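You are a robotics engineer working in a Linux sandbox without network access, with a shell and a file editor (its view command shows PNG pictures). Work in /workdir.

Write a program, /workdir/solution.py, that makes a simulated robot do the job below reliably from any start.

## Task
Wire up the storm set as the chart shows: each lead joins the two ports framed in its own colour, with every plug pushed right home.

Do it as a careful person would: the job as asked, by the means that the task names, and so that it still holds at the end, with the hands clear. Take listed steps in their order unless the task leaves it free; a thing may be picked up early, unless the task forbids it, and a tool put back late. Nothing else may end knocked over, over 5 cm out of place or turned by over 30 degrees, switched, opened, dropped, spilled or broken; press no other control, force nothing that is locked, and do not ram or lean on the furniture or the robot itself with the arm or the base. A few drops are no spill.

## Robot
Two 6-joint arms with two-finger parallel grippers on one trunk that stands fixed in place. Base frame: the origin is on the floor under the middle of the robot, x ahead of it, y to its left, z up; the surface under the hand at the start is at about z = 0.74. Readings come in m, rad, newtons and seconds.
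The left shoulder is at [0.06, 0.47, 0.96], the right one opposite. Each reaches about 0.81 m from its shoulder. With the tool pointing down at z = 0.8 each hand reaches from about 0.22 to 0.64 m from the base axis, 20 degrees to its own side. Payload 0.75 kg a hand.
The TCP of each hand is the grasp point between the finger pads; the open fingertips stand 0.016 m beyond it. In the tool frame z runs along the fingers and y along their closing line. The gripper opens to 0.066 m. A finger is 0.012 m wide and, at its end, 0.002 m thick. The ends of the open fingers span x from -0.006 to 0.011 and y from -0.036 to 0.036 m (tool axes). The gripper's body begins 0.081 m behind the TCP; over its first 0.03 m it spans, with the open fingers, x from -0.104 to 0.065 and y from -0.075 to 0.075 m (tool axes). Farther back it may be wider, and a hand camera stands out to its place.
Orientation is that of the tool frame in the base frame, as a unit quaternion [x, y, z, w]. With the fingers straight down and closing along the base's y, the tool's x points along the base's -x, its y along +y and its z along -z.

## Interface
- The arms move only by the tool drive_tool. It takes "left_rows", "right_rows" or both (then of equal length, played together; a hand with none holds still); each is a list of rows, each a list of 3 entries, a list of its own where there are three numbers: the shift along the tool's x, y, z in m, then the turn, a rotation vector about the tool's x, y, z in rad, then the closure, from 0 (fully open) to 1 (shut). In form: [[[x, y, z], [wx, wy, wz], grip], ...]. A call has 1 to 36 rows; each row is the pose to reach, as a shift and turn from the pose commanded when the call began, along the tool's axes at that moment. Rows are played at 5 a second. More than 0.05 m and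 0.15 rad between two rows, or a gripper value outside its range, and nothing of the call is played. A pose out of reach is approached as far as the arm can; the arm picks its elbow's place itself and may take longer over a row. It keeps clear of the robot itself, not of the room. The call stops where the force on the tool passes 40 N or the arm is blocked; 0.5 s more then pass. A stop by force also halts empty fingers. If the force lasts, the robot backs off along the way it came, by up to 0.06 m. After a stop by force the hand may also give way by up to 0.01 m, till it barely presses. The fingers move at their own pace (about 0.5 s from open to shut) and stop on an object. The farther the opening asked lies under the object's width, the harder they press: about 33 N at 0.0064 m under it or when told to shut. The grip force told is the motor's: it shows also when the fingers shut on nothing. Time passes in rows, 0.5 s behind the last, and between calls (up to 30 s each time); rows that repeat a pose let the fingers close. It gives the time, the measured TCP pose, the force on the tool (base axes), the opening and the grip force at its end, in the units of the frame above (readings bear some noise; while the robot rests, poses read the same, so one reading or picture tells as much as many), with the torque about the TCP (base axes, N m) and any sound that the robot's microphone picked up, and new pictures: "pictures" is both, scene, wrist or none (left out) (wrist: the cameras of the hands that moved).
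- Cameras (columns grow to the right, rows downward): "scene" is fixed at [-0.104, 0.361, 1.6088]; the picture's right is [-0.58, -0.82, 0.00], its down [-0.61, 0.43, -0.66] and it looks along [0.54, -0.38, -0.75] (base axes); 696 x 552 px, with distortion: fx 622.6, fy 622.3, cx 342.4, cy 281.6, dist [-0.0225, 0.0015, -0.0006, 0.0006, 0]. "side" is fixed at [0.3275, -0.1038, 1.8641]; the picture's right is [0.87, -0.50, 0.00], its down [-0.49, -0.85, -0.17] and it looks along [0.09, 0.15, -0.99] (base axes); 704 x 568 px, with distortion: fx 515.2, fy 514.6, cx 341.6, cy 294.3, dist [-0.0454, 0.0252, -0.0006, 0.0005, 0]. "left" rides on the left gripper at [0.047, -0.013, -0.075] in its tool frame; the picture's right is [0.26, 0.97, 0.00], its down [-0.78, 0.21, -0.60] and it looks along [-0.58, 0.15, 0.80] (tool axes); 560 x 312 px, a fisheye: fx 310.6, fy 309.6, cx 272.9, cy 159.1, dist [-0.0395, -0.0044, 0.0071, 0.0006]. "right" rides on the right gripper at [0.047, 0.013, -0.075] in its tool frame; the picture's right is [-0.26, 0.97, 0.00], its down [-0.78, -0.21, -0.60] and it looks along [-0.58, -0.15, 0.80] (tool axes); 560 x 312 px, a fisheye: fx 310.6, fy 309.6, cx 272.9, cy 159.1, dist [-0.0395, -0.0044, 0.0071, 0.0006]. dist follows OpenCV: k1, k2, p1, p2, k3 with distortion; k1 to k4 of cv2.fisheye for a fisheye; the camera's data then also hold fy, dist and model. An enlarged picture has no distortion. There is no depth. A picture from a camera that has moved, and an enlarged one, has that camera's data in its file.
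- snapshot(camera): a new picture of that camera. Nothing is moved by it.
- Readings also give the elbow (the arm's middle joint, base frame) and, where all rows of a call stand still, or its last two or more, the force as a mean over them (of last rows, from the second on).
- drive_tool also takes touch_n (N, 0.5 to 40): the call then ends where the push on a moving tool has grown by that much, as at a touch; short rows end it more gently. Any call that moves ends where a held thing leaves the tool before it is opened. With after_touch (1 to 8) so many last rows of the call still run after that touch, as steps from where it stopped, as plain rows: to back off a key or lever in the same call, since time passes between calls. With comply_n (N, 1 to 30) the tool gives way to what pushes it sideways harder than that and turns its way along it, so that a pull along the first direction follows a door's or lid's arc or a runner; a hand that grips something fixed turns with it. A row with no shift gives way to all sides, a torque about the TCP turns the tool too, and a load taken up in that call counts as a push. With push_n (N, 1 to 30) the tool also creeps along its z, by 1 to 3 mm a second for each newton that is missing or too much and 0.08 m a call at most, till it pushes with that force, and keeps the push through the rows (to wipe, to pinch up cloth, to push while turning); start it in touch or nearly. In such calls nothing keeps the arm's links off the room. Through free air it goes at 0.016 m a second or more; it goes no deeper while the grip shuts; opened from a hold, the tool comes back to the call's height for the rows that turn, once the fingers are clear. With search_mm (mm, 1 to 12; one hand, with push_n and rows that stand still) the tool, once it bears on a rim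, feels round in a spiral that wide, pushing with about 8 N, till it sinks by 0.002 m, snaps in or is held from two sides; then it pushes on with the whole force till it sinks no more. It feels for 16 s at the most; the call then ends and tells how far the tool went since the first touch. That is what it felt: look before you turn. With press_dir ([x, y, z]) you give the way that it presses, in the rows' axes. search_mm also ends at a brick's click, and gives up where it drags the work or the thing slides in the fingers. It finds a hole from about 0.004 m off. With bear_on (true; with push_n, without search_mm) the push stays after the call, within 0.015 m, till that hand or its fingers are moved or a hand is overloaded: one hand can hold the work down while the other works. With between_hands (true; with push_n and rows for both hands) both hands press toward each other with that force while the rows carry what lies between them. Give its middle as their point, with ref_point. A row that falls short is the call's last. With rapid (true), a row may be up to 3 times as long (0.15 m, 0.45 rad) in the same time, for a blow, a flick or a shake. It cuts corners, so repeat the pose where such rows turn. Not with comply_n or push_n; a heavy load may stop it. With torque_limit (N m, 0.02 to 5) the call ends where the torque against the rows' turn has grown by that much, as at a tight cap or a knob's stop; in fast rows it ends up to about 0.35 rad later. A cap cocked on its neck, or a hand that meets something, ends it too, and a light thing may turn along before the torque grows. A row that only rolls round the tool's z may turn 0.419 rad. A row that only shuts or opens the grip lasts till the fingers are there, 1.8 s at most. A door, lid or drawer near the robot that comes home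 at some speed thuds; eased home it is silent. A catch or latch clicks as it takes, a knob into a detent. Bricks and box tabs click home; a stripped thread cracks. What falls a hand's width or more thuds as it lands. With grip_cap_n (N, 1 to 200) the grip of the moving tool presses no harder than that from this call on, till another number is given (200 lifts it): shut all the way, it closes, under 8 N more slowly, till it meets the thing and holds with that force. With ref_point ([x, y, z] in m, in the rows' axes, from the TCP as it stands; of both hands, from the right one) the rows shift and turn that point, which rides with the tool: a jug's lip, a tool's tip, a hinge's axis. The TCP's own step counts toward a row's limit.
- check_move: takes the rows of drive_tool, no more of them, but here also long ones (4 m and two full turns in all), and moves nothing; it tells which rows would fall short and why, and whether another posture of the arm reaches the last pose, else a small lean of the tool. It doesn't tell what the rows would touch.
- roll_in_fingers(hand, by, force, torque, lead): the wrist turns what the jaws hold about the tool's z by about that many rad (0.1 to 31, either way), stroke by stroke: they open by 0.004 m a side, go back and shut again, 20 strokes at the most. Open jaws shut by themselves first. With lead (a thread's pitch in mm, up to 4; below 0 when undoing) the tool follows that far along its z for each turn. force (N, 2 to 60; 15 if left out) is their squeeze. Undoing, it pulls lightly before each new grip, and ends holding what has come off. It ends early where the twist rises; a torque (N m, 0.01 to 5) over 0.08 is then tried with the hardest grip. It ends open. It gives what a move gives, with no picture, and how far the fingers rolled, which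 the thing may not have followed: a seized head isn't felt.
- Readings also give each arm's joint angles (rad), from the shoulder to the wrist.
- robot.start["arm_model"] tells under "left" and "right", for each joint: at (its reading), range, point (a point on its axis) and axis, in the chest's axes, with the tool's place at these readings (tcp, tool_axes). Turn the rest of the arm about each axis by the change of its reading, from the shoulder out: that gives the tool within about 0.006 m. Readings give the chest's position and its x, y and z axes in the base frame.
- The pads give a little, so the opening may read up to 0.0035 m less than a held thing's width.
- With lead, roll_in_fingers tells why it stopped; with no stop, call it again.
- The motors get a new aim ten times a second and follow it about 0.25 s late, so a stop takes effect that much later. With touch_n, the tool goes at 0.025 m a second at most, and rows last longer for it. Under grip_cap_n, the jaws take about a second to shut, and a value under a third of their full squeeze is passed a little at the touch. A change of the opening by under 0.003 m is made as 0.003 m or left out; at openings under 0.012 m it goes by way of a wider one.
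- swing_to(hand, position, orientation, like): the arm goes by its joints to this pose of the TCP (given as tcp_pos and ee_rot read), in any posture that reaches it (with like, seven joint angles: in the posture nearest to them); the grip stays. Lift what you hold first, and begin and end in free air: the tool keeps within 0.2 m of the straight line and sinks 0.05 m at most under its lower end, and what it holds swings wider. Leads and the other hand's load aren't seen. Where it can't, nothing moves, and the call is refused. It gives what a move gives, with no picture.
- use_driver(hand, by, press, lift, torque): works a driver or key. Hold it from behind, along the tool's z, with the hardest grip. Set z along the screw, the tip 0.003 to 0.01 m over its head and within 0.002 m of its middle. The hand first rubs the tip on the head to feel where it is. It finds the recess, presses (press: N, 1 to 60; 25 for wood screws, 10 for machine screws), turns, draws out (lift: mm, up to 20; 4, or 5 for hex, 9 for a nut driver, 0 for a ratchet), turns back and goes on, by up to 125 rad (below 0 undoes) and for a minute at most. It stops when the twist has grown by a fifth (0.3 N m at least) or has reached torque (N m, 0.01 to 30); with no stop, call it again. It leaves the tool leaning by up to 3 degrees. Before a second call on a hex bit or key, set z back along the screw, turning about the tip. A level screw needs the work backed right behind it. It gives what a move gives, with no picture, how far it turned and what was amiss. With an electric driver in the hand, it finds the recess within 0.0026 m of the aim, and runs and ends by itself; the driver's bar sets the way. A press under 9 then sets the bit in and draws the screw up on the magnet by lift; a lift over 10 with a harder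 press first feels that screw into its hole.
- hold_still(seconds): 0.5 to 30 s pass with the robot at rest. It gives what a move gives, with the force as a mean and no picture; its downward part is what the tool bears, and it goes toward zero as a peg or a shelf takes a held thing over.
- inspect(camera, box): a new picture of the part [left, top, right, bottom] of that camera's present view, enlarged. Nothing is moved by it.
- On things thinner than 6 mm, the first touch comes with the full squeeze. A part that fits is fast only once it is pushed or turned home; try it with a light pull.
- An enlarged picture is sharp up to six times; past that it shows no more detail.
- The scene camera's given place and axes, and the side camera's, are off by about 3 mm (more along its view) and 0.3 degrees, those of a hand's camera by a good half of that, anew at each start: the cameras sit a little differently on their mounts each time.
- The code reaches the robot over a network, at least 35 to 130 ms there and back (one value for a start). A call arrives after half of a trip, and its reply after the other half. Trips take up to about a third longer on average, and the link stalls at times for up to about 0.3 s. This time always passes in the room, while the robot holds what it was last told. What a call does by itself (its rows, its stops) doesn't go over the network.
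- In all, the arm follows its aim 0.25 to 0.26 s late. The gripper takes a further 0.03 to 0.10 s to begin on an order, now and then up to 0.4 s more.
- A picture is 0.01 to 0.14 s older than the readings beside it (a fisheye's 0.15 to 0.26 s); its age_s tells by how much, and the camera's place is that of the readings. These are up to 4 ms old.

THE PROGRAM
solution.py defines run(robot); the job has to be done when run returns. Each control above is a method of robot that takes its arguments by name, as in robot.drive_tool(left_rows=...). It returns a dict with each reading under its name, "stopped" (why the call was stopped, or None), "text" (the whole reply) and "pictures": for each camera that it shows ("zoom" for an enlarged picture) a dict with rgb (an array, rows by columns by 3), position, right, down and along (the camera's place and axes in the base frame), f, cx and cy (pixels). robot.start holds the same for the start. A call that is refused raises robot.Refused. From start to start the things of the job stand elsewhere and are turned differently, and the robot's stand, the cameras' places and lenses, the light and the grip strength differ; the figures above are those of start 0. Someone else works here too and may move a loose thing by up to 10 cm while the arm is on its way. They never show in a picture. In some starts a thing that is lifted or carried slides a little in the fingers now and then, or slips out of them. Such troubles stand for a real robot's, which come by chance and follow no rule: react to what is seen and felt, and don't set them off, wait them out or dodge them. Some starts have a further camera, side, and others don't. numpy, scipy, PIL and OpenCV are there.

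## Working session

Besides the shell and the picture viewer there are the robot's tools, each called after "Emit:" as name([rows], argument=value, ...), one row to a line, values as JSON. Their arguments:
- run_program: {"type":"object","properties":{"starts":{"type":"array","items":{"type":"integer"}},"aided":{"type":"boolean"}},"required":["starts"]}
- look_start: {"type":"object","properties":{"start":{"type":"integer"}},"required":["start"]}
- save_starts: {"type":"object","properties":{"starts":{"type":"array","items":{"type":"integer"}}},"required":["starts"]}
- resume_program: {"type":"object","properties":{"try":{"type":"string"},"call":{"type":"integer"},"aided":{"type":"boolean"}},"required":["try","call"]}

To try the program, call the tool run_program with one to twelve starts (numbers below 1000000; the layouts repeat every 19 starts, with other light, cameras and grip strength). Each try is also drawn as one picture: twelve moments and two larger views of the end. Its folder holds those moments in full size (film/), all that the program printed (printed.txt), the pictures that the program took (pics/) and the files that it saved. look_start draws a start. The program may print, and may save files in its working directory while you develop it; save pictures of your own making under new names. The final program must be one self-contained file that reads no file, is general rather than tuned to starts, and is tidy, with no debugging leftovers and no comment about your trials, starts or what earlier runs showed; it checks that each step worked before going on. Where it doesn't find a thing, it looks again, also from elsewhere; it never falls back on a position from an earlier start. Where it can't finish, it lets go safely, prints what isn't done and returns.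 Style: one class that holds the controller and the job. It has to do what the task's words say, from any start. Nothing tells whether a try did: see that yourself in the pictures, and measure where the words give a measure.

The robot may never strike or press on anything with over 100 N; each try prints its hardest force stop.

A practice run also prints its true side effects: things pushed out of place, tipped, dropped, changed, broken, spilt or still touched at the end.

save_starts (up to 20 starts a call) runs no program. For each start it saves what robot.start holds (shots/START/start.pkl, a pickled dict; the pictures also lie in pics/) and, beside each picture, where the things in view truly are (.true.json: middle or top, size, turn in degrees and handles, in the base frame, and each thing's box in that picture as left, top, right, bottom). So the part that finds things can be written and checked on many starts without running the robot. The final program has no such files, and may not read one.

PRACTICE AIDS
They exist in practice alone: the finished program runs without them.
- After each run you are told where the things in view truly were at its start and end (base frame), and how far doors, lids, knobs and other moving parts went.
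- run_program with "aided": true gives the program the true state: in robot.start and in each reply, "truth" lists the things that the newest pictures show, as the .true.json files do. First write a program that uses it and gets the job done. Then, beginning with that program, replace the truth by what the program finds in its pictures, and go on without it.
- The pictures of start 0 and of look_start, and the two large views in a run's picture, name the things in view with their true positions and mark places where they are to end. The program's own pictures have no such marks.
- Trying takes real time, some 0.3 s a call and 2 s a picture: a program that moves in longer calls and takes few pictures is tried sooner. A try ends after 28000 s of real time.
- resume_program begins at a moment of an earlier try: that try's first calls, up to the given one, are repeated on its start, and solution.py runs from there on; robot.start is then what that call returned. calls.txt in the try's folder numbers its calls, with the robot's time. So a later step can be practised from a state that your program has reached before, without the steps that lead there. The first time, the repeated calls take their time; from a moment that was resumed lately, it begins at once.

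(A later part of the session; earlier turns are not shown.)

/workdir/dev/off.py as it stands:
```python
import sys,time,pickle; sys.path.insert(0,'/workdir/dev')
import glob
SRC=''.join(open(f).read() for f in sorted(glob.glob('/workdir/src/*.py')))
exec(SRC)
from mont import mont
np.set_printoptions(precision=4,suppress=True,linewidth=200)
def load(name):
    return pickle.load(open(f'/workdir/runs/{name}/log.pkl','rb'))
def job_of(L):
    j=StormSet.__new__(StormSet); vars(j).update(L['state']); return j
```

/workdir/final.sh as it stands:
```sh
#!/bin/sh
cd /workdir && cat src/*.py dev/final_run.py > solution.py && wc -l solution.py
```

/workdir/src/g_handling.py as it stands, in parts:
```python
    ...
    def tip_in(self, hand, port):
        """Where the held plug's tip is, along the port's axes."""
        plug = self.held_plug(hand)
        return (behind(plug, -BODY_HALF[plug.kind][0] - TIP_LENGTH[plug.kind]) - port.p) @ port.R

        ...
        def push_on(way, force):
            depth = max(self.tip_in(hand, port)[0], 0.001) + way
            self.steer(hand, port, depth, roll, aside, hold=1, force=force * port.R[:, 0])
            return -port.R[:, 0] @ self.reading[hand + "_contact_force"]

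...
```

```bash
cd /workdir && cat src/g_handling.py src/h_job.py dev/final_run.py
```

```text
    # ------------------------------------------------------------ handling a plug

    def look_closely(self, hand, plug):
        """A plug as it lies before the open fingers: level as a rule, else tipped in some way."""
        view, yaws = self.look(hand, plug.p, 0.04), np.outer([-0.15, 0.15], np.eye(6)[5])
        seen = fit_plug(view, plug, [0.006, 0.006, 0.003, 0.06, 0.08, 0.15], 0.006, yaws)
        if quality(seen) < 0.65:
            tipped = [altered(plug, R=plug.R @ about_y(pitch) @ about_x(roll))
                      for pitch in (0, -0.3, 0.3) for roll in np.radians([0, -45, 45, 90])]
            seen = max([seen] + [fit_plug(view, guess, [0.008] * 3 + [0.15] * 3, 0.012, yaws) for guess in tipped],
                       key=quality)
        if seen is None or not -0.009 < seen.p[2] - plug.p[2] < 0.025:
            raise RuntimeError(f"the {plug.colour} plug is not where it was seen")
        return seen

    def close_on(self, grasp):
        """Go in to a grasp and shut the fingers. Rolled ones narrow first, to keep the lower one off the table."""
        hand = grasp.hand
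        self.arms[hand].opening = grasp.opening
        self.move(hand, *drawn_back(*grasp.pose, LOOK_BACK / 2), pace=0.012, hold=int(grasp.by_neck))
        if abs(grasp.roll) > 0.3:
            self.move(hand, *drawn_back(*grasp.pose, 0.006 * abs(grasp.roll)), pace=0.008, hold=1)
            self.set_fingers(hand, grasp.opening - 0.005)
        self.move(hand, *grasp.pose, pace=0.008, hold=1)
        self.set_fingers(hand, 0)

    def take(self, plug, grasp):
        """Look at a plug from close by, grip it and check that it is between the fingers."""
        hand, arm = grasp.hand, self.arms[grasp.hand]
        arm.opening = max(grasp.opening, 2 * BODY_HALF[plug.kind][1] + JAW_ROOM)
        self.bring(hand, *grasp.lookout)
        grasp = self.grasp(hand, self.look_closely(hand, plug), *grasp.style)
        if self.clearance(*grasp.pose, grasp.opening, plug) < -0.005 or self.strain(hand, *grasp.pose) == np.inf:
            raise RuntimeError(f"the {plug.colour} plug has moved out of reach")
        self.close_on(grasp)
        arm.load = Record(plug=plug, grip=grasp.grip, by_neck=grasp.by_neck, on_edge=False, seen=False, given_up=False)
        self.check_load(hand)

    def check_load(self, hand):
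        load = self.arms[hand].load
        if self.grip_width(hand) < (0.0005 if load.by_neck else 0.009):
            self.arms[hand].load = None
            raise RuntimeError(f"the {load.plug.colour} plug is not between the fingers")

    def lift(self, hand):
        """Lift the gripped plug; tells whether it lies squarely between the fingers, with nothing else."""
        load, pose = self.arms[hand].load, self.pose(hand)
        self.move(hand, *drawn_back(*pose, LOOK_BACK), pace=0.012, hold=2)
        self.check_load(hand)
        extra = self.grip_width(hand) + 0.001 - 2 * BODY_HALF[load.plug.kind][1]
        if extra > 0.002 and self.foreign_share(load.plug, patch(-0.015, 0.015, -0.021, 0.022)) > 0.03:
            self.move(hand, pose[0] + 0.002 * Z, pose[1], pace=0.01, hold=1)
            self.let_go(hand)
            raise RuntimeError(f"a cord was caught with the {load.plug.colour} plug")
        load.on_edge = extra < -0.0025 and not load.by_neck
        return abs(extra) < 0.0012

    def held_plug(self, hand):
        load, (p, R) = self.arms[hand].load, self.pose(hand)
        return altered(load.plug, p=p + R @ load.grip.p, R=R @ load.grip.R)

    def measure_grip(self, hand, view):
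        """See how the plug lies between the fingers."""
        load, (p, R) = self.arms[hand].load, self.pose(hand)
        squared = R @ about_y(np.arctan2(-load.grip.R[2, 0], load.grip.R[0, 0]))
        squared = squared @ about_x(np.pi * (load.grip.R[1, 1] < 0))
        expected = altered(load.plug, p=p + R @ (load.grip.p * [1, 0, 1]), R=squared)
        trials = [[along, 0, 0, 0, pitch, 0] for along in (-0.005, 0, 0.005) for pitch in np.arange(-0.45, 0.46, 0.15)]
        seen = fit_plug(view, expected, [0.005, 0.0005, 0.005, 0.02, 0.3, 0.012], 0.004, trials, held=True)
        if seen:
            load.grip, load.seen = Record(p=R.T @ (seen.p - p), R=R.T @ seen.R), True

    def let_go(self, hand):
        """Take all force off what is held, open the fingers a little and draw back from it."""
        arm = self.arms[hand]
        pose = self.pose(hand)
        self.move(hand, *pose, force=np.zeros(3))
        self.set_fingers(hand, min(max(self.grip_width(hand), NECK_WIDTH) + JAW_ROOM, FULL_OPENING))
        arm.load = None
        self.move(hand, *drawn_back(*pose, LOOK_BACK), pace=0.012, hold=2)

    def lay_down(self, hand, make_way_for=None):
        plug, spot = self.arms[hand].load.plug, self.free_spot(hand, make_way_for)
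        position, axes = self.release_pose(hand, spot)
        self.bring(hand, position + 0.03 * Z, axes)
        self.check_load(hand)
        self.move(hand, position, axes, pace=0.01, hold=1)
        self.let_go(hand)
        self.note_move(plug, spot)

    def note_move(self, plug, place):
        """Enter where a plug now is, and reckon where its cord has drawn a loose far end."""
        far_end, pull = self.far_end(plug), -self.slack(plug, place)
        if pull > 0 and not far_end.anchored:
            way = (place.p - far_end.p) * [1, 1, 0]
            far_end.p = far_end.p + way * pull / length(way)
        plug.p, plug.R = place.p, place.R

    def drag(self, plug, plan):
        """Draw a plug out by its cord, from under another cord or from where it can't be taken."""
        hand = plan.grasp.hand
        self.arms[hand].opening = plan.grasp.opening
        self.bring(hand, *plan.grasp.lookout)
        self.close_on(plan.grasp)
        position, axes = plan.grasp.pose
        self.move(hand, position + 0.01 * Z, axes, pace=0.01)
        if self.grip_width(hand) < 0.001:
            raise RuntimeError(f"the {plug.colour} cord is not between the fingers")
        self.move(hand, position + 0.01 * Z + plan.shift, axes, pace=0.012)
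        self.move(hand, position + 0.003 * Z + plan.shift, axes, pace=0.01)
        self.let_go(hand)
        plug.p, plug.R = plan.spot.p, plan.spot.R

    # ------------------------------------------------------------ plugging in

    def tip_in(self, hand, port):
        """Where the held plug's tip is, along the port's axes."""
        plug = self.held_plug(hand)
        return (behind(plug, -BODY_HALF[plug.kind][0] - TIP_LENGTH[plug.kind]) - port.p) @ port.R

    def steer(self, hand, port, depth, roll, aside=np.zeros(3), **how):
        aim = self.seated(port, depth, roll)
        self.move(hand, *hand_pose(aim.p + port.R @ aside, aim.R, self.arms[hand].load.grip), **how)
        self.check_load(hand)

    def sight(self, hand, port):
        """Measure the held plug and its port in one picture; returns the port as seen from here."""
        view = self.look(hand, (self.held_plug(hand).p + port.p) / 2, 0.045)
        self.measure_grip(hand, view)
        return track_port(view, port)

    def push_home(self, hand, port, roll, aside=np.zeros(3)):
        """Push harder and harder until the plug snaps in, then up to its stop; gives up early on the hole's rim."""
        def push_on(way, force):
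            depth = max(self.tip_in(hand, port)[0], 0.001) + way
            self.steer(hand, port, depth, roll, aside, hold=1, force=force * port.R[:, 0])
            return -port.R[:, 0] @ self.reading[hand + "_contact_force"]

        snaps = self.sounds.count("snap")
        for force in np.arange(0, 18, 2.5):
            push = push_on(0.003, force)
            if self.sounds.count("snap") > snaps:
                push_on(0.002, force)
                return True
            if push > 30 or (force > 0 and self.tip_in(hand, port)[0] < 0.0015):
                break
        return False

    def plug_in(self, hand, port):
        """Steer the held plug into a port; tells whether it snapped in, or else still holds it clear of the port.

        One that goes deep in and yet won't snap may have a cord over its tip, which laying it down sheds.
        """
        load = self.arms[hand].load
        _, roll = self.way_in(hand, port, load.grip)
        start = self.seated(port, -0.04, roll)
        self.bring(hand, *hand_pose(start.p + 0.02 * Z, start.R, load.grip))
        self.check_load(hand)
        seen, jammed = port, False
        for aside in 0.001 * np.array([[0, 0, 0], [0, 0, 0], [0, 0, 1], [0, 0, -1], [0, 1, 0], [0, -1, 0]]):
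            self.steer(hand, seen, -0.018, roll, aside, pace=0.008, hold=2)
            seen = self.sight(hand, seen)
            if jammed or not load.seen or self.way_in(hand, port, load.grip)[0] == np.inf:
                break
            self.steer(hand, seen, -0.008, roll, aside, pace=0.006, hold=2)
            seen = self.sight(hand, seen)
            for depth in (-0.005, -0.002, 0.001):
                self.steer(hand, seen, depth, roll, aside, pace=0.004)
            if self.push_home(hand, seen, roll, aside):
                return True
            jammed = self.tip_in(hand, seen)[0] > 0.006
        self.steer(hand, seen, -0.04, roll, 0.02 * Z)
        return False

    def push_again(self, port):
        """Grip a plug that is in its port but not right home, and push it on."""
        port.pushes += 1
        plug = self.seated(port, TIP_LENGTH[port.kind] - port.short)
        for grasp in self.direct_grasps(plug, port, rolls=(0, -15, 15))[:1]:
            self.take(plug, grasp)
            if self.push_home(grasp.hand, self.sight(grasp.hand, port), grasp.roll):
                port.short = 0.0
            self.let_go(grasp.hand)
            self.check_port(grasp.hand, port)

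    def check_port(self, hand, port):
        """See how far the plug in a port is from home, or whether it has come out.

        The gap is found where the line of sight to the front of its body reaches the port's height.
        """
        view = self.look(hand, behind(port, 0.007), 0.045)
        shown = track_port(view, port)
        home, rolls = self.seated(shown), np.linspace(-0.6, 0.6, 5) if port.kind == "round" else [0]
        for shorts, yaws in (([0], [0]), ([0.002, 0.005, 0.008], [-0.2, 0, 0.2])):
            guesses = [self.seated(altered(shown, R=shown.R @ about_z(yaw)), TIP_LENGTH[port.kind] - short, roll)
                       for short, yaw, roll in product(shorts, yaws, rolls)]
            seen = max((fit_plug(view, guess, [0.001, 0.0003, 0.0003, 0.3, 0.02, 0.02], 0.001) for guess in guesses),
                       key=quality)
            if quality(seen) > 0.6:
                break
        bare_frame = any(length(frame.p - port.p) < 0.01 for frame in find_frames(view))
        if quality(seen) > 0.6 and not bare_frame:
            sight = (behind(seen, -BODY_HALF[port.kind][0]) - view.p) @ shown.R
            mouth = (shown.p - view.p) @ shown.R
            port.short = mouth[0] - sight[0] * mouth[2] / sight[2]
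        elif bare_frame or not shows_colour(view, home):
            port.filled, port.short = False, 0.0
            self.plugs.append(altered(home, p=self.grid[map_cells(self.grid, behind(home, 0.03))], lost=True, tries=0,
                                      failures=0, anchored=False, flatness=2 * (port.kind == "flat") - 1))

    # ------------------------------------------------------------ the job

    def in_the_way(self, plug):
        """The loose plugs that would be hard to get at once this one is in its port."""
        return [other for other in self.crowded(plug, self.seated(self.port_for(plug))) if other.tries < 2]

    def order(self, plug):
        """How much a plug should wait: for those that it would crowd, and for its lead's flat end, which may tip."""
        far_end = self.far_end(plug)
        return (len(self.in_the_way(plug)) + 1.5 * (far_end.kind == "flat" and not far_end.anchored)
                + 0.6 * self.covered(plug) + 0.3 * plug.failures + (0.05 * plug.tries - 0.55) * (plug.tries > 0)
                + 2 * self.distance_to_devices(plug.p) + 2 * max(0, self.slack(plug, self.seated(self.port_for(plug)))))

    def next_plugs(self):
        """The plug that is due and the one to handle now, which is another if that has to make way for it."""
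        due = min((plug for plug in self.located() if plug.tries < MOST_TRIES), key=self.order, default=None)
        return due, due and min(self.in_the_way(due), key=lambda plug: self.distance_to_devices(plug.p), default=due)

    def handle(self, plug, due):
        """Plug a plug in if it can be taken rightly for that, or else bring it to where it can."""
        port, lift = self.port_for(plug), 0.004 * self.cord_beside(plug)
        direct = self.direct_grasps(plug, port) if plug is due and not lift else []
        grasps = direct or self.fetching_grasps(plug, lift)
        plug.tries, plug.failures, self.idle_sweeps = plug.tries + 1, plug.failures + 1, 0
        if not grasps or plug.failures % 3 == 0 or (self.covered(plug) and plug.tries % 4):
            plan = self.plan_drag(plug)
            if plan:
                self.drag(plug, plan)
                plug.failures = 0
                return
        if not grasps:
            raise RuntimeError(f"the {plug.colour} plug can't be taken where it lies")
        hand = grasps[0].hand
        self.take(plug, grasps[0])
        if self.lift(hand) and direct:
            if self.plug_in(hand, port):
                self.note_move(plug, self.seated(port))
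                self.plugs, port.filled = [other for other in self.plugs if other is not plug], True
                self.let_go(hand)
                self.check_port(hand, port)
                return
        else:
            if not grasps[0].by_neck:
                self.measure_grip(hand, self.look(hand, self.held_plug(hand).p, 0.03))
            plug.failures -= 1
        self.lay_down(hand, None if plug is due else due)

    def search(self):
        """Look all over the table, from other places each time. If that doesn't help, draw a lost plug out."""
        for view in self.sweep(0.035 * ((self.idle_sweeps + 2) % 3 - 1)):
            self.map_table(view)
        self.idle_sweeps += 1
        if self.idle_sweeps >= 2 and self.next_plugs()[0] is None:
            for plug in self.plugs:
                points = self.cord_points(plug.colour)
                if plug.tries < MOST_TRIES and len(points):
                    plug.p, plug.tries = points[length(points - self.far_end(plug).p).argmax()], plug.tries + 2
                    plan = self.plan_drag(plug)
                    if plan:
                        return self.drag(plug, plan)

    def check_ports(self):
        """Look at every plug that is held to be in its port."""
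        self.sounds.clear()
        for port in sorted(self.ports, key=lambda port: port.p[1]):
            if port.filled:
                self.check_port(self.go_over(port.p), port)

    def step(self):
        """Do the next thing that is needed; tells whether there was any."""
        if "pop" in self.sounds:
            self.check_ports()
        due, plug = self.next_plugs()
        for port in self.ports:
            if port.short > HOME_WITHIN and port.pushes < (1 if due else 3):
                self.push_again(port)
                return True
        missing = len(self.located()) < sum(not port.filled for port in self.ports)
        if missing and self.idle_sweeps < (1 if due else 6):
            self.search()
        elif due:
            shown = self.map_table(self.look(self.go_over(plug.p)))
            plug.lost = not any(plug is other for other in shown)
            due, plug = self.next_plugs()
            if plug and any(plug is other for other in shown):
                self.handle(plug, due)
        elif self.sounds:
            self.check_ports()
        else:
            return False
        return True

    def recover(self):
        """After a setback, lay down whatever is held and get the hands clear."""
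        for hand, arm in self.arms.items():
            if arm.load and not arm.load.plug.anchored and not arm.load.given_up:
                arm.load.given_up = True
                p, R = self.pose(hand)
                self.move(hand, p - max(0, 0.06 - self.distance_to_devices(self.held_plug(hand).p)) * X, R, pace=0.01)
                self.check_load(hand)
                self.lay_down(hand)
            elif arm.load and not arm.load.plug.anchored:
                plug, arm.load = self.held_plug(hand), None
                p, R = self.pose(hand)
                self.move(hand, p + (self.grid[0, 0, 2] + 0.005 - plug.p[2]) * Z, R, pace=0.01, hold=1)
            if arm.opening == 0:
                self.let_go(hand)
            elif self.pose(hand)[0][2] < self.table + 0.025:
                self.move(hand, *drawn_back(*self.pose(hand), LOOK_BACK / 2), pace=0.012)

    def attempt(self, action):
        """Carry out an action. If it fails, recover and tell that more is to do."""
        failed = False
        for task in (action, self.recover, self.recover, self.recover):
            try:
                return task() or failed
            except (RuntimeError, ValueError, cv2.error, self.robot.Refused) as setback:
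                print("Setback:", setback)
                failed = True
        return True

    def wire_up(self):
        """The whole job: survey the set, work until nothing is left to do, park the hands and report."""
        for _ in range(3):
            if not self.attempt(lambda: self.start_map(self.find_ports())):
                break
        else:
            print("Not done: the ports could not be surveyed, so no lead is plugged in.")
            return
        for _ in range(200):
            if not self.attempt(self.step):
                break
        self.attempt(lambda: self.travel({hand: self.parked(hand) for hand in SIDES}))
        undone = [f"a {port.colour} plug is not home" for port in self.ports
                  if not port.filled or port.short > HOME_WITHIN]
        undone += [f"a {colour} port was not found" for colour in self.missing_colours(self.ports)]
        print("Not done: " + "; ".join(undone) if undone else "All plugs are home.")


def run(robot):
    StormSet(robot).wire_up()
```

```bash
cd /workdir && cat src/d_arms.py src/a_geometry.py
```

```text
class StormSet:
    """The controller of both arms and the job that they do."""

    def __init__(self, robot):
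        self.robot = robot
        self.reading = robot.start
        self.arms = {}
        for hand, side in SIDES.items():
            p, R = self.read_pose(hand)
            picture = robot.start["pictures"][hand]
            camera_p, camera_R = camera_pose(picture)
            self.arms[hand] = Record(side=side, command=(p, R), adrift=True, opening=FULL_OPENING, lens=picture,
                                     mount=(R.T @ (camera_p - p), R.T @ camera_R), errors=np.zeros(12),
                                     mount_error=np.zeros(6), bias=np.zeros(6), load=None)
        self.row = None
        self.table = TABLE_HEIGHT
        self.ports = []
        self.sightings = []
        self.plugs = []
        self.spans = {}
        self.grid = self.labels = None
        self.sounds = []
        self.idle_sweeps = 0

    # ------------------------------------------------------------ moving the arms

    def read_pose(self, hand):
        return (np.array(self.reading[hand + "_tcp_pos"], float),
                Rotation.from_quat(self.reading[hand + "_ee_rot"]).as_matrix())

    def joints(self, hand):
        """An arm's joint angles, with the calibrated errors of their readings taken out."""
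        arm = self.arms[hand]
        return inverse(arm.side, *self.read_pose(hand)) + arm.errors[:6]

    def pose(self, hand):
        return forward(SIDES[hand], self.joints(hand))

    def grip_width(self, hand):
        return self.reading[hand + "_gripper_width"]

    def take_in(self, reply, hands):
        """Note what a move gave. After one that ended early, the hands' commands are only roughly known."""
        self.reading = reply
        self.sounds += [sound for sound in ("snap", "pop") if sound in str(reply.get("heard"))]
        if reply["stopped"] or "out of reach" in reply["text"]:
            for hand in hands:
                self.arms[hand].command, self.arms[hand].adrift = self.read_pose(hand), True
            raise RuntimeError(reply["stopped"] or "a pose was out of reach")

    def swing(self, hand, position, axes):
        """Go to a pose in free air, which also makes sure of what the arm is commanded to."""
        arm = self.arms[hand]
        q = inverse(arm.side, position, axes) - arm.errors[:6]
        p, R = forward(arm.side, q)
        self.take_in(self.robot.swing_to(hand=hand, position=p.tolist(), like=np.insert(q, 2, 0).tolist(),
                                         orientation=Rotation.from_matrix(R).as_quat().tolist()), [hand])
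        arm.command, arm.adrift = (p, R), False

    def play(self, commands, hold=0):
        """Send each hand through its commanded poses, and rest at the last for `hold` rows."""
        count = max(map(len, commands.values())) + hold
        for first in range(0, count, 36):
            rows = {}
            for hand, poses in commands.items():
                arm = self.arms[hand]
                part = [poses[min(i, len(poses) - 1)] for i in range(first, min(first + 36, count))]
                here, axes = arm.command
                rows[hand + "_rows"] = [[(axes.T @ (p - here)).tolist(), turn_between(axes, R).tolist(),
                                         1 - arm.opening / FULL_OPENING] for p, R in part]
            self.take_in(self.robot.drive_tool(**rows), commands)
            for hand, poses in commands.items():
                self.arms[hand].command = poses[min(first + 35, len(poses) - 1)]

    def commands_for(self, hand, path, force=None):
        """The poses to command so that the soft joints really follow a path, pushing with a force."""
        arm = self.arms[hand]
        before, last = self.joints(hand), inverse(arm.side, *arm.command)
        poses = [arm.command]
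        for q in path:
            sag, friction = joint_lag(arm.side, q)
            aim = q - arm.errors[:6] - arm.bias - sag + friction * np.clip((q - before) * len(path) / 0.002, -1, 1)
            if force is not None:
                aim += jacobian(arm.side, q).T @ force / JOINT_STIFFNESS
            for parts in range(1, 100):
                steps = [forward(arm.side, between) for between in np.linspace(last, aim, parts + 1)[1:]]
                if all(length(b[0] - a[0]) < 0.049 and length(turn_between(a[1], b[1])) < 0.147
                       for a, b in zip(poses[-1:] + steps, steps)):
                    break
            poses += steps
            before, last = q, aim
        return poses[1:]

    def follow(self, paths, hold=0, force=None):
        """Follow joint paths; in free air, what is left over corrects the next command."""
        starts = {hand: self.joints(hand) for hand in paths}
        self.play({hand: self.commands_for(hand, path, force) for hand, path in paths.items()}, hold)
        if force is None:
            for hand, path in paths.items():
                arm, q = self.arms[hand], self.joints(hand)
                arm.bias = np.clip(arm.bias + 0.5 * (q - path[-1]) * (abs(q - starts[hand]) > 0.004), -0.008, 0.008)

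    def move(self, hand, position, axes, pace=0.02, hold=0, force=None):
        """Move the TCP in a straight line, by `pace` a row at most."""
        here, now = self.pose(hand)
        spin = turn_between(now, axes)
        count = int(max(length(position - here) / pace, length(spin) / 0.08)) + 1
        path = [inverse(SIDES[hand], here + (position - here) * share, now @ turn(spin * share))
                for share in np.arange(1, count + 1) / count]
        self.follow({hand: path}, hold, force)

    def set_fingers(self, hand, opening):
        self.arms[hand].opening = opening
        self.play({hand: [self.arms[hand].command]}, hold=1)

    def route(self, hand, position, axes):
        """A joint path to a pose that keeps the TCP near the straight line and the hand in free air."""
        arm = self.arms[hand]
        shape = hand_points(round(max(arm.opening, self.grip_width(hand)), 3))
        ends = [self.joints(hand), inverse(arm.side, position, axes)]
        poses = [forward(arm.side, q) for q in ends]

        def gaps(p, R):
            points = shape @ R.T + p
            return np.min([self.distance_to_row(points), points[:, 2] - self.table, distance_to_stand(points)], axis=1)

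        at_ends, path = [gaps(*pose) for pose in poses], [ends[0]]
        for share in np.linspace(0, 1, 25)[1:-1]:
            wanted = np.min([[0.02, 0.06, 0.02], at_ends[0] + 0.2 * share, at_ends[1] + 0.2 * (1 - share)], axis=0)
            on_line = poses[0][0] + (poses[1][0] - poses[0][0]) * share
            q = ends[0] + (ends[1] - ends[0]) * share
            for _ in range(5):
                p, R = forward(arm.side, q)
                back, up, _ = np.maximum(wanted - gaps(on_line, R), 0)
                aim = on_line - back * X + up * Z
                off = max(wanted[2] - gaps(aim, R)[2], 0)
                aim += off * Z + np.clip(gaps(aim, R)[0] - wanted[0], 0, off) * X
                slopes = jacobian(arm.side, q, 3)
                q[:3] += np.linalg.solve(slopes.T @ slopes + 1e-3 * np.eye(3), slopes.T @ (aim - p))
                q[:3] = np.clip(q[:3], JOINT_LOW[:3], JOINT_HIGH[:3])
            path.append(q)
        path = np.array(path + [ends[1]])
        poses = [forward(arm.side, q) for q in path]
        rows = np.r_[0, np.cumsum([max(length(b[0] - a[0]) / 0.036, length(turn_between(a[1], b[1])) / 0.125,
                                       abs(step).max() / 0.18, 1e-6)
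                                   for a, b, step in zip(poses, poses[1:], np.diff(path, axis=0))])]
        stations = np.linspace(0, rows[-1], int(rows[-1]) + 2)[1:]
        return np.array([np.interp(stations, rows, joint) for joint in path.T]).T

    def is_at(self, hand, position, axes):
        p, R = self.pose(hand)
        return length(p - position) < 0.009 and length(turn_between(R, axes)) < 0.06

    def travel(self, goals):
        """Take each hand through free air to its goal, and check that it got there."""
        self.follow({hand: self.route(hand, *goal) for hand, goal in goals.items()}, hold=2)
        for hand, (position, axes) in goals.items():
            if self.arms[hand].adrift or not self.is_at(hand, position, axes):
                self.arms[hand].adrift = True
                self.swing(hand, position + 0.012 * Z, axes)
                self.move(hand, position, axes, hold=2)
            if not self.is_at(hand, position, axes):
                raise RuntimeError("an arm did not get where it was sent")

    def bring(self, hand, position, axes):
        """Travel with one hand while the other one gets out of its way."""
        goals = {other: self.parked(other) for other in SIDES
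                 if length(self.pose(other)[0] - self.parked(other)[0]) > 0.05}
        self.travel({**goals, hand: (position, axes)})

    # ------------------------------------------------------------ where a hand can be

    def distance_to_row(self, points):
        return (self.row.p - points) @ self.row.R[:, 0]

    def distance_to_devices(self, points):
        places = [port.p[1] for port in self.ports]
        beside = np.maximum(points[..., 1] - max(places), min(places) - points[..., 1]) - DEVICE_OVERHANG
        return np.max([self.distance_to_row(points), beside, points[..., 2] - self.table - DEVICE_HEIGHT], axis=0)

    def clearance(self, position, axes, opening, but=None):
        """The least room between a hand and the devices, the robot's stand, the table and other plugs."""
        shape = hand_points(round(opening, 3))
        points = shape @ axes.T + position
        gaps = [self.distance_to_devices(points), distance_to_stand(points),
                points[shape[:, 2] < -0.045, 2] - self.table - 0.006]
        for plug in self.located() + [self.seated(port) for port in self.ports if port.filled]:
            if length(plug.p - position) < 0.2 and (but is None or length(plug.p - but.p) > 0.012):
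                rear = behind(plug, 0.035 if plug.anchored else 0.02)
                gaps.append(distance_to_segment(points, rear, behind(plug, -0.014)) - BODY_HALF[plug.kind][1])
        return min(gap.min() for gap in gaps)

    def strain(self, hand, position, axes):
        """How near a pose brings an arm to its limits: 0 is at ease, infinite is beyond them."""
        arm = self.arms[hand]
        q = inverse(arm.side, position, axes) - arm.errors[:6]
        room = np.minimum(q - JOINT_LOW, JOINT_HIGH - q) / JOINT_COMFORT
        if room.min() > 0:
            p, R = forward(arm.side, q)
            room = np.r_[room, (distance_to_stand(hand_points(0.03) @ R.T + p).min() - 0.003) / 0.012]
        return np.inf if room.min() <= 0 else np.sum(np.clip(1 - room, 0, 1) ** 2)

    def twist(self, hand, start, end):
        """How far the hand turns on its way between two poses, beyond the shortest turn."""
        path = np.linspace(inverse(SIDES[hand], *start), inverse(SIDES[hand], *end), 7)
        axes = [forward(SIDES[hand], q)[1] for q in path]
        return sum(length(turn_between(*pair)) for pair in zip(axes, axes[1:])) - length(turn_between(start[1], end[1]))
"""Wire up the storm set: plug every lead into the two ports framed in its colour.

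The hand cameras find the ports' frames, which also serve to calibrate both arms. Each
plug is then found on the table, fetched to a free spot if it can't be taken where it
lies, steered into its port by sight and pushed until it snaps home.
"""
from functools import lru_cache
from itertools import product
from types import SimpleNamespace as Record

import cv2
import numpy as np
from scipy.optimize import least_squares
from scipy.spatial.transform import Rotation

COLOURS = ("yellow", "red", "white", "blue", "green")
SIDES = {"left": 1, "right": -1}
X, Y, Z = np.eye(3)

# The robot (m, rad, N).
SHOULDER = np.array([0.06, 0.47, 0.96])
UPPER_ARM, UPPER_ARM_BEND = np.hypot(0.05955, 0.3), np.arctan2(0.05955, 0.3)
FOREARM, HAND_LENGTH = 0.3, 0.2
JOINT_LOW = np.array([-2.9, -1.7, 0.55, -2.9, 0.25, -2.9])
JOINT_HIGH = np.array([2.9, 1.17, 3.0, 2.9, 2.1, 2.9])
JOINT_STIFFNESS = np.array([43, 265, 227, 78, 37, 10.4])
JOINT_COMFORT = np.array([0.2, 0.2, 0.4, 0.3, 0.35, 0.3])
STAND_FRONT, STAND_TOP = 0.175, 0.84
FULL_OPENING = 0.066
FINGER_EDGE = np.array([[-0.0148, 0.0034, -0.025], [-0.0014, 0, 0.016], [0.009, 0, 0.016], [0.0132, 0.0093, -0.005]])

# The storm set (m). A plug's x axis runs to its tip, a port's into its device.
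TABLE_HEIGHT = 0.74
PORT_HEIGHT = 0.04
FRAME_HALF, FRAME_BAR = np.array([0.016, 0.015]), 0.003
BODY_HALF = {"round": np.array([0.014, 0.007, 0.007]), "flat": np.array([0.014, 0.009, 0.007]),
             "cord": np.array([0.01, 0.006, 0.004])}
BODY_ROUNDING = 0.0032
TIP_LENGTH = {"round": 0.010, "flat": 0.009}
BOOT_END, STIFF_END, NECK_WIDTH = 0.024, 0.055, 0.006
DEVICE_OVERHANG, DEVICE_HEIGHT = 0.05, 0.19

# The way of working (m, degrees).
PLUGGING_TILTS = (45, 42, 48)
ROLL_LIMITS = {"round": 24, "flat": 18, "cord": 24, "neck": 42}
JAW_ROOM = 0.009
LOOK_BACK = 0.045
HOME_WITHIN = 0.001
MOST_TRIES = 14


# ---------------------------------------------------------------- geometry

def altered(record, **changes):
    return Record(**{**vars(record), **changes})


def about_x(angle):
    c, s = np.cos(angle), np.sin(angle)
    return np.array([[1, 0, 0], [0, c, -s], [0, s, c]])


def about_y(angle):
    c, s = np.cos(angle), np.sin(angle)
    return np.array([[c, 0, s], [0, 1, 0], [-s, 0, c]])


def about_z(angle):
    c, s = np.cos(angle), np.sin(angle)
    return np.array([[c, -s, 0], [s, c, 0], [0, 0, 1]])


def turn(vector):
    return cv2.Rodrigues(np.array(vector, float))[0]


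def turn_between(start, end):
    """The rotation vector from one set of axes to another, in the first one's axes."""
    return Rotation.from_matrix(start.T @ end).as_rotvec()


def length(vectors):
    return np.linalg.norm(vectors, axis=-1)


def hand_axes(yaw, tilt, roll=0.0):
    """Tool axes with the fingers leaning towards `yaw` by `tilt`, rolled about that heading."""
    return about_z(yaw) @ about_x(roll) @ about_y(np.pi - tilt)


def heading(axes):
    return np.arctan2(axes[1, 0], axes[0, 0])


def moved(position, axes, x):
    """A pose shifted and turned along its own axes."""
    return position + axes @ x[:3], axes @ turn(x[3:6])


def drawn_back(position, axes, way):
    return position - way * axes[:, 2], axes


def behind(plug, way):
    return plug.p - way * plug.R[:, 0]


def hand_pose(position, axes, grip):
    """Where the TCP is when a plug that lies in the fingers as `grip` tells has this pose."""
    tool = axes @ grip.R.T
    return position - tool @ grip.p, tool


def distance_to_segment(points, start, end):
    span = end - start
    along = np.clip((points - start) @ span / max(span @ span, 1e-12), 0, 1)
    return length(points - start - np.multiply.outer(along, span))


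def distance_to_stand(points):
    return np.maximum(points[:, 0] - STAND_FRONT, points[:, 2] - STAND_TOP)


def forward(side, q):
    """TCP position and axes of an arm at the joint angles q."""
    waist = about_z(-side * q[0])
    forearm = waist @ about_y(q[1] + q[2])
    axes = forearm @ about_z(-side * q[3]) @ about_y(q[4]) @ about_z(-side * q[5])
    elbow = SHOULDER * [1, side, 1] + UPPER_ARM * waist @ about_y(q[1] + UPPER_ARM_BEND)[:, 2]
    return elbow + FOREARM * forearm[:, 2] + HAND_LENGTH * axes[:, 2], axes


def inverse(side, position, axes):
    """Joint angles for a TCP pose, elbow up; out of reach, the elbow comes out straight."""
    wrist = position - HAND_LENGTH * axes[:, 2] - SHOULDER * [1, side, 1]
    waist = np.arctan2(wrist[1], wrist[0])
    cosine = (wrist @ wrist - UPPER_ARM ** 2 - FOREARM ** 2) / (2 * UPPER_ARM * FOREARM)
    bend = np.arccos(np.clip(cosine, -1, 1))
    upper = (np.arctan2(np.hypot(wrist[0], wrist[1]), wrist[2])
             - np.arctan2(FOREARM * np.sin(bend), UPPER_ARM + FOREARM * np.cos(bend)))
    rest = (about_z(waist) @ about_y(upper + bend)).T @ axes
    return np.array([-side * waist, upper - UPPER_ARM_BEND, bend + UPPER_ARM_BEND,
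                     -side * np.arctan2(rest[1, 2], rest[0, 2]), np.arccos(np.clip(rest[2, 2], -1, 1)),
                     -side * np.arctan2(rest[2, 1], -rest[2, 0])])


def jacobian(side, q, joints=6):
    """How the TCP's position changes with each of the first joints."""
    here = forward(side, q)[0]
    return np.array([forward(side, q + 1e-6 * step)[0] - here for step in np.eye(6)[:joints]]).T / 1e-6


def joint_lag(side, q):
    """How far each joint sags from its command, and how far friction holds it back."""
    pointing = about_z(side * q[0]) @ forward(side, q)[1][:, 2]
    load = np.array([1, np.sin(q[1] + UPPER_ARM_BEND), np.sin(q[1] + q[2]), pointing[0]])
    sag = [0, load @ [-2.5, 13.6, 18.9, -3.8], load @ [-3.0, 2.8, 7.3, 6.4], 2, 1, -1]
    friction = [4.2, load @ [6.3, 9.6, 7.2, 5.3], load @ [3.8, 1.7, 4.1, 0.1], 4, 4.4, 3.4]
    return np.array(sag) / 1000, np.array(friction) / 1000


def finger_edges(opening):
    """The corners of both fingertips as a hand's camera sees them, in the tool frame."""
    edge = FINGER_EDGE + [0, opening / 2, 0]
    return np.array([edge, edge * [1, -1, 1]])


@lru_cache
def hand_points(opening):
    """Points on the outside of the hand, in the tool frame."""
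    depth = np.r_[np.arange(0.016, -0.03, -0.004), -0.04, -0.05]
    levels = [-0.05, -0.03, 0.0, 0.016]
    edges = [np.interp(depth, levels, x) for x in ([-0.028, -0.021, -0.007, -0.0014], [0.027, 0.019, 0.012, 0.009])]
    thickness = np.interp(depth, levels, [0.029, 0.025, 0.009, 0.002])
    fingers = [np.c_[x, opening / 2 + part * thickness, depth] for x in edges for part in (0.2, 1)]
    rail = [[x, y, z] for x, z in ((-0.02, -0.075), (0.016, -0.075), (-0.03, -0.1), (0.026, -0.1))
            for y in (0.025, 0.05, 0.075)]
    camera = [[x, y, z] for x, z in ((0.055, -0.071), (0.065, -0.083)) for y in (0.008, 0.026)]
    block = [[-0.102, 0.023, -0.095], [-0.111, 0.023, -0.119], [-0.075, 0.023, -0.138]]
    wrist = [[x, 0.035, z] for x in (-0.035, 0.035) for z in (-0.15, -0.23)]
    half = np.vstack(fingers + [rail, camera, block, wrist])
    return np.vstack([half, half * [1, -1, 1]])


def rounded_box(half):
    """Points on the surface of a plug's body."""
    a, b = np.meshgrid(*[np.linspace(0, np.pi / 2, 6)] * 2)
    octant = np.stack([np.cos(a) * np.cos(b), np.sin(a) * np.cos(b), np.sin(b)], -1).reshape(-1, 3)
    corner = half - BODY_ROUNDING + BODY_ROUNDING * np.unique(octant.round(9), axis=0)
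    return np.vstack([corner * [i, j, k] for i in (-1, 1) for j in (-1, 1) for k in (-1, 1)])


BODY_POINTS = {kind: rounded_box(half) for kind, half in BODY_HALF.items()}
```

```bash
cd /workdir && ls runs | tail -15 && d=$(ls -d runs/*016*1009*) && ls $d && sed -n 180,215p $d/calls.txt | cut -c1-400; cat $d/printed.txt | head -30
```

```text
015_start32
015_start35
015_start36
016_start1000
016_start1001
016_start1002
016_start1003
016_start1004
016_start1005
016_start1006
016_start1007
016_start1008
016_start1009
016_start1010
016_start1011
calls.txt
film
film.png
pics
printed.txt
rep.pkl
solution.py
180 247.2 s inspect
181 248.3 s drive_tool
182 249.7 s drive_tool
183 250.9 s drive_tool
184 252.7 s drive_tool
185 258.3 s drive_tool
186 260.1 s drive_tool
187 260.2 s inspect
188 262.4 s drive_tool
189 262.4 s inspect
190 264.3 s drive_tool
191 265.1 s drive_tool
192 265.9 s drive_tool
193 266.9 s drive_tool
194 267.9 s drive_tool
195 268.9 s drive_tool
196 270.1 s drive_tool
197 271.2 s drive_tool
198 272.2 s drive_tool
199 272.9 s drive_tool
200 274.5 s drive_tool
201 276.8 s drive_tool
202 277.6 s swing_to
203 278.8 s drive_tool
204 280.1 s drive_tool
205 280.9 s drive_tool
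206 282.3 s drive_tool
207 284.1 s drive_tool
208 286.9 s drive_tool
209 287.0 s inspect
210 291.0 s drive_tool
211 291.1 s inspect
212 293.1 s drive_tool
213 293.2 s inspect
214 296.8 s drive_tool
215 296.9 s inspect
Setback: stopped in row 1 (right hand): the arm was blocked; the commanded pose is now the measured one
Setback: an arm did not get where it was sent
All plugs are home.
```

```bash
cd /workdir && cp -r src src_016b && python3 - <<'EOF'
p='src/g_handling.py'
s=open(p).read()
old='''        snaps = self.sounds.count("snap")
        for force in np.arange(0, 18, 2.5):
            push = push_on(0.003, force)
            if self.sounds.count("snap") > snaps:
                push_on(0.002, force)
                return True
            if push > 30 or (force > 0 and self.tip_in(hand, port)[0] < 0.0015):
                break
        return False
'''
new='''        def snapped():
            return self.sounds.count("snap") > snaps

        snaps = self.sounds.count("snap")
        try:
            for force in np.arange(0, 18, 2.5):
                push = push_on(0.003, force)
                if snapped():
                    push_on(0.002, force)
                    break
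                if push > 30 or (force > 0 and self.tip_in(hand, port)[0] < 0.0015):
                    break
        except RuntimeError:
            if not snapped():
                raise
        return snapped()
'''
assert old in s
s=s.replace(old,new)
old='''        """Push harder and harder until the plug snaps in, then up to its stop; gives up early on the hole's rim."""
'''
new='''        """Push harder and harder until the plug snaps in, then up to its stop, which may well block the arm.

        Tells whether it snapped. On the hole's rim it gives up early.
        """
'''
assert old in s
s=s.replace(old,new)
open(p,'w').write(s)
EOF
./final.sh && awk 'length>120' solution.py && python3 -c "import solution" && cat dev/mock.py | head -60
```

```text
1598 solution.py
exec(open('/workdir/dev/off.py').read())
import copy
class Robot:
    class Refused(Exception): pass
    def __init__(s,job): s.job=job; s.cmd={h:job.read_pose(h) for h in SIDES}; s.r=dict(job.reading); s.t=0; s.minstand=1
    def reply(s):
        for h,(p,R) in s.cmd.items():
            side=SIDES[h]; q=inverse(side,p,R); q=q+joint_lag(side,q)[0]; p,R=forward(side,q)
            s.r[h+'_tcp_pos']=p.tolist(); s.r[h+'_ee_rot']=Rotation.from_matrix(R).as_quat().tolist(); s.r[h+'_contact_force']=[0,0,0]
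        s.r.update(stopped=None,text='',heard=None,time_s=s.t); return dict(s.r)
    def swing_to(s,hand,position,orientation,like): s.cmd[hand]=(np.array(position),Rotation.from_quat(orientation).as_matrix()); s.t+=1; return s.reply()
    def drive_tool(s,**k):
        for key,rows in k.items():
            h=key[:-5]; p,R=s.cmd[h]
            for a,b,g in rows:
                s.cmd[h]=(p+R@a,R@turn(b)); s.minstand=min(s.minstand,distance_to_stand(hand_points(0.03)@s.cmd[h][1].T+s.cmd[h][0]).min())
            s.r[h+'_gripper_width']=(1-g)*FULL_OPENING if g<1 else s.job.width
        s.t+=0.5+0.2*len(rows); return s.reply()
nm=lambda p:p.colour[0]+p.kind[0]
class Mock(StormSet):
    def follow(s,paths,hold=0,force=None):
        StormSet.follow(s,paths,hold,force)
        for h,path in paths.items():
            p,R=forward(SIDES[h],path[-1]-s.arms[h].errors[:6]); s.reading[h+'_tcp_pos']=p.tolist(); s.reading[h+'_ee_rot']=Rotation.from_matrix(R).as_quat().tolist(); s.arms[h].bias*=0
    def look(s,hand,*a): return Record(hand=hand)
    def map_table(s,v):
        if hasattr(v,'rgb'): return StormSet.map_table(s,v)
        return [p for p in s.plugs if abs(p.p[1]-s.pose(v.hand)[0][1])<0.15]
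    def look_closely(s,hand,plug): s.width=2*BODY_HALF[plug.kind][1]-0.001; return altered(plug,p=np.r_[plug.p[:2],s.table+0.007])
    def measure_grip(s,hand,v): s.arms[hand].load.seen=True
    def sight(s,hand,port): s.arms[hand].load.seen=True; return port
    def push_home(s,*a): s.sounds.append('snap'); s.out.append('IN'); return True
    def check_port(s,*a): pass
    def erase(s,plug): s.labels[(s.labels==COLOURS.index(plug.colour))&(length(s.grid-plug.p)<0.12)]=BARE
    def take(s,plug,g): StormSet.take(s,plug,g); s.out.append('(%s t%.0f r%.0f%s)'%(g.hand[0],np.degrees(g.style[0]),np.degrees(g.roll),' NECK' if g.by_neck else '')); s.erase(plug)
    def drag(s,plug,plan): s.width=0.004; s.out.append('DRAG%s'%(plan.shift[:2]*1e3).round()); s.erase(plug); StormSet.drag(s,plug,plan)
    def lay_down(s,hand,w=None): p=s.arms[hand].load.plug; StormSet.lay_down(s,hand,w); s.out.append('->d%.0f'%(s.distance_to_row(p.p)*1e3))
    def handle(s,plug,due): s.out.append(' '+nm(plug)+('' if plug is due else '/'+nm(due))+'%.0f'%(s.distance_to_devices(plug.p)*1e3)+('C' if s.covered(plug) else '')); StormSet.handle(s,plug,due)
    def find_ports(s): return s.views
for r in sys.argv[1:]:
    L=load(r); j=Mock.__new__(Mock); vars(j).update(L['state']); vars(j).pop('clutter',0); j.plugs=[]; j.spans={}; j.sounds=[]; j.idle_sweeps=0; j.out=[]
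    for p in j.ports: p.filled=False; p.short=0; p.pushes=0
    for a in j.arms.values(): a.load=None
    if len(j.ports)<10 or any(p.kind is None for p in j.ports): print(r,'ports',len(j.ports)); continue
    j.views=[j.placed(v) for v in L['views'] if v.tag in('sweep','<listcomp>')][:8]
    j.robot=Robot(j); t=time.time(); j.wire_up(); print(r[4:],'cpu %.0f t%.0f stand %.3f'%(time.time()-t,j.robot.t,j.robot.minstand),''.join(j.out))
```

```bash
cd /workdir && timeout 560 python3 dev/mock.py 015_start19 015_start20 015_start21 2>&1 | tail -12 | cut -c1-400
```

```text
All plugs are home.
start19 cpu 22 t363 stand 0.000  yr49(l t-15 r-24 NECK)->d98 yr98(l t45 r0)IN yr41(l t0 r24)->d88 yr88(l t45 r0)IN rr181(l t45 r8)IN rr207(l t45 r0)IN wf/bf96(r t15 r0)->d126 bf30(r t15 r-30 NECK)->d198 wf126(l t45 r-8)IN bf198(l t42 r0)IN gf168(r t45 r0)IN wr41(r t0 r24 NECK)->d116 wr116(r t45 r8)IN br71(r t45 r15)IN gr153(r t45 r0)IN
All plugs are home.
start20 cpu 13 t371 stand 0.010  yr42(l t-15 r-24 NECK)->d99 yr99(l t45 r0)IN rr154(l t45 r8)IN yr52(l t-15 r18)->d113 yr113(l t45 r0)IN wf43(r t0 r-24 NECK)->d91 wf91(r t0 r0)->d199 wf199(r t45 r0)IN bf117(r t45 r0)IN gf163(r t45 r0)IN wr37(r t-15 r30 NECK)->d152 wr152(r t45 r-8)IN br29(r t45 r0)IN gr80(r t45 r0)IN rr202(l t45 r-8)IN
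All plugs are home.
start21 cpu 13 t328 stand 0.029  wf56(r t15 r-18)->d150 wf150(l t45 r0)IN rr67(l t0 r12)->d114 rr114(l t45 r0)IN gf105(r t45 r0)IN bf159(r t45 r0)IN wr62(r t42 r15)IN br55(r t48 r8)IN rr15(l t-15 r-36 NECK)->d103 rr103(l t45 r0)IN yr132(l t45 r0)IN gr164(r t45 r-8)IN yr163(l t45 r0)IN
```

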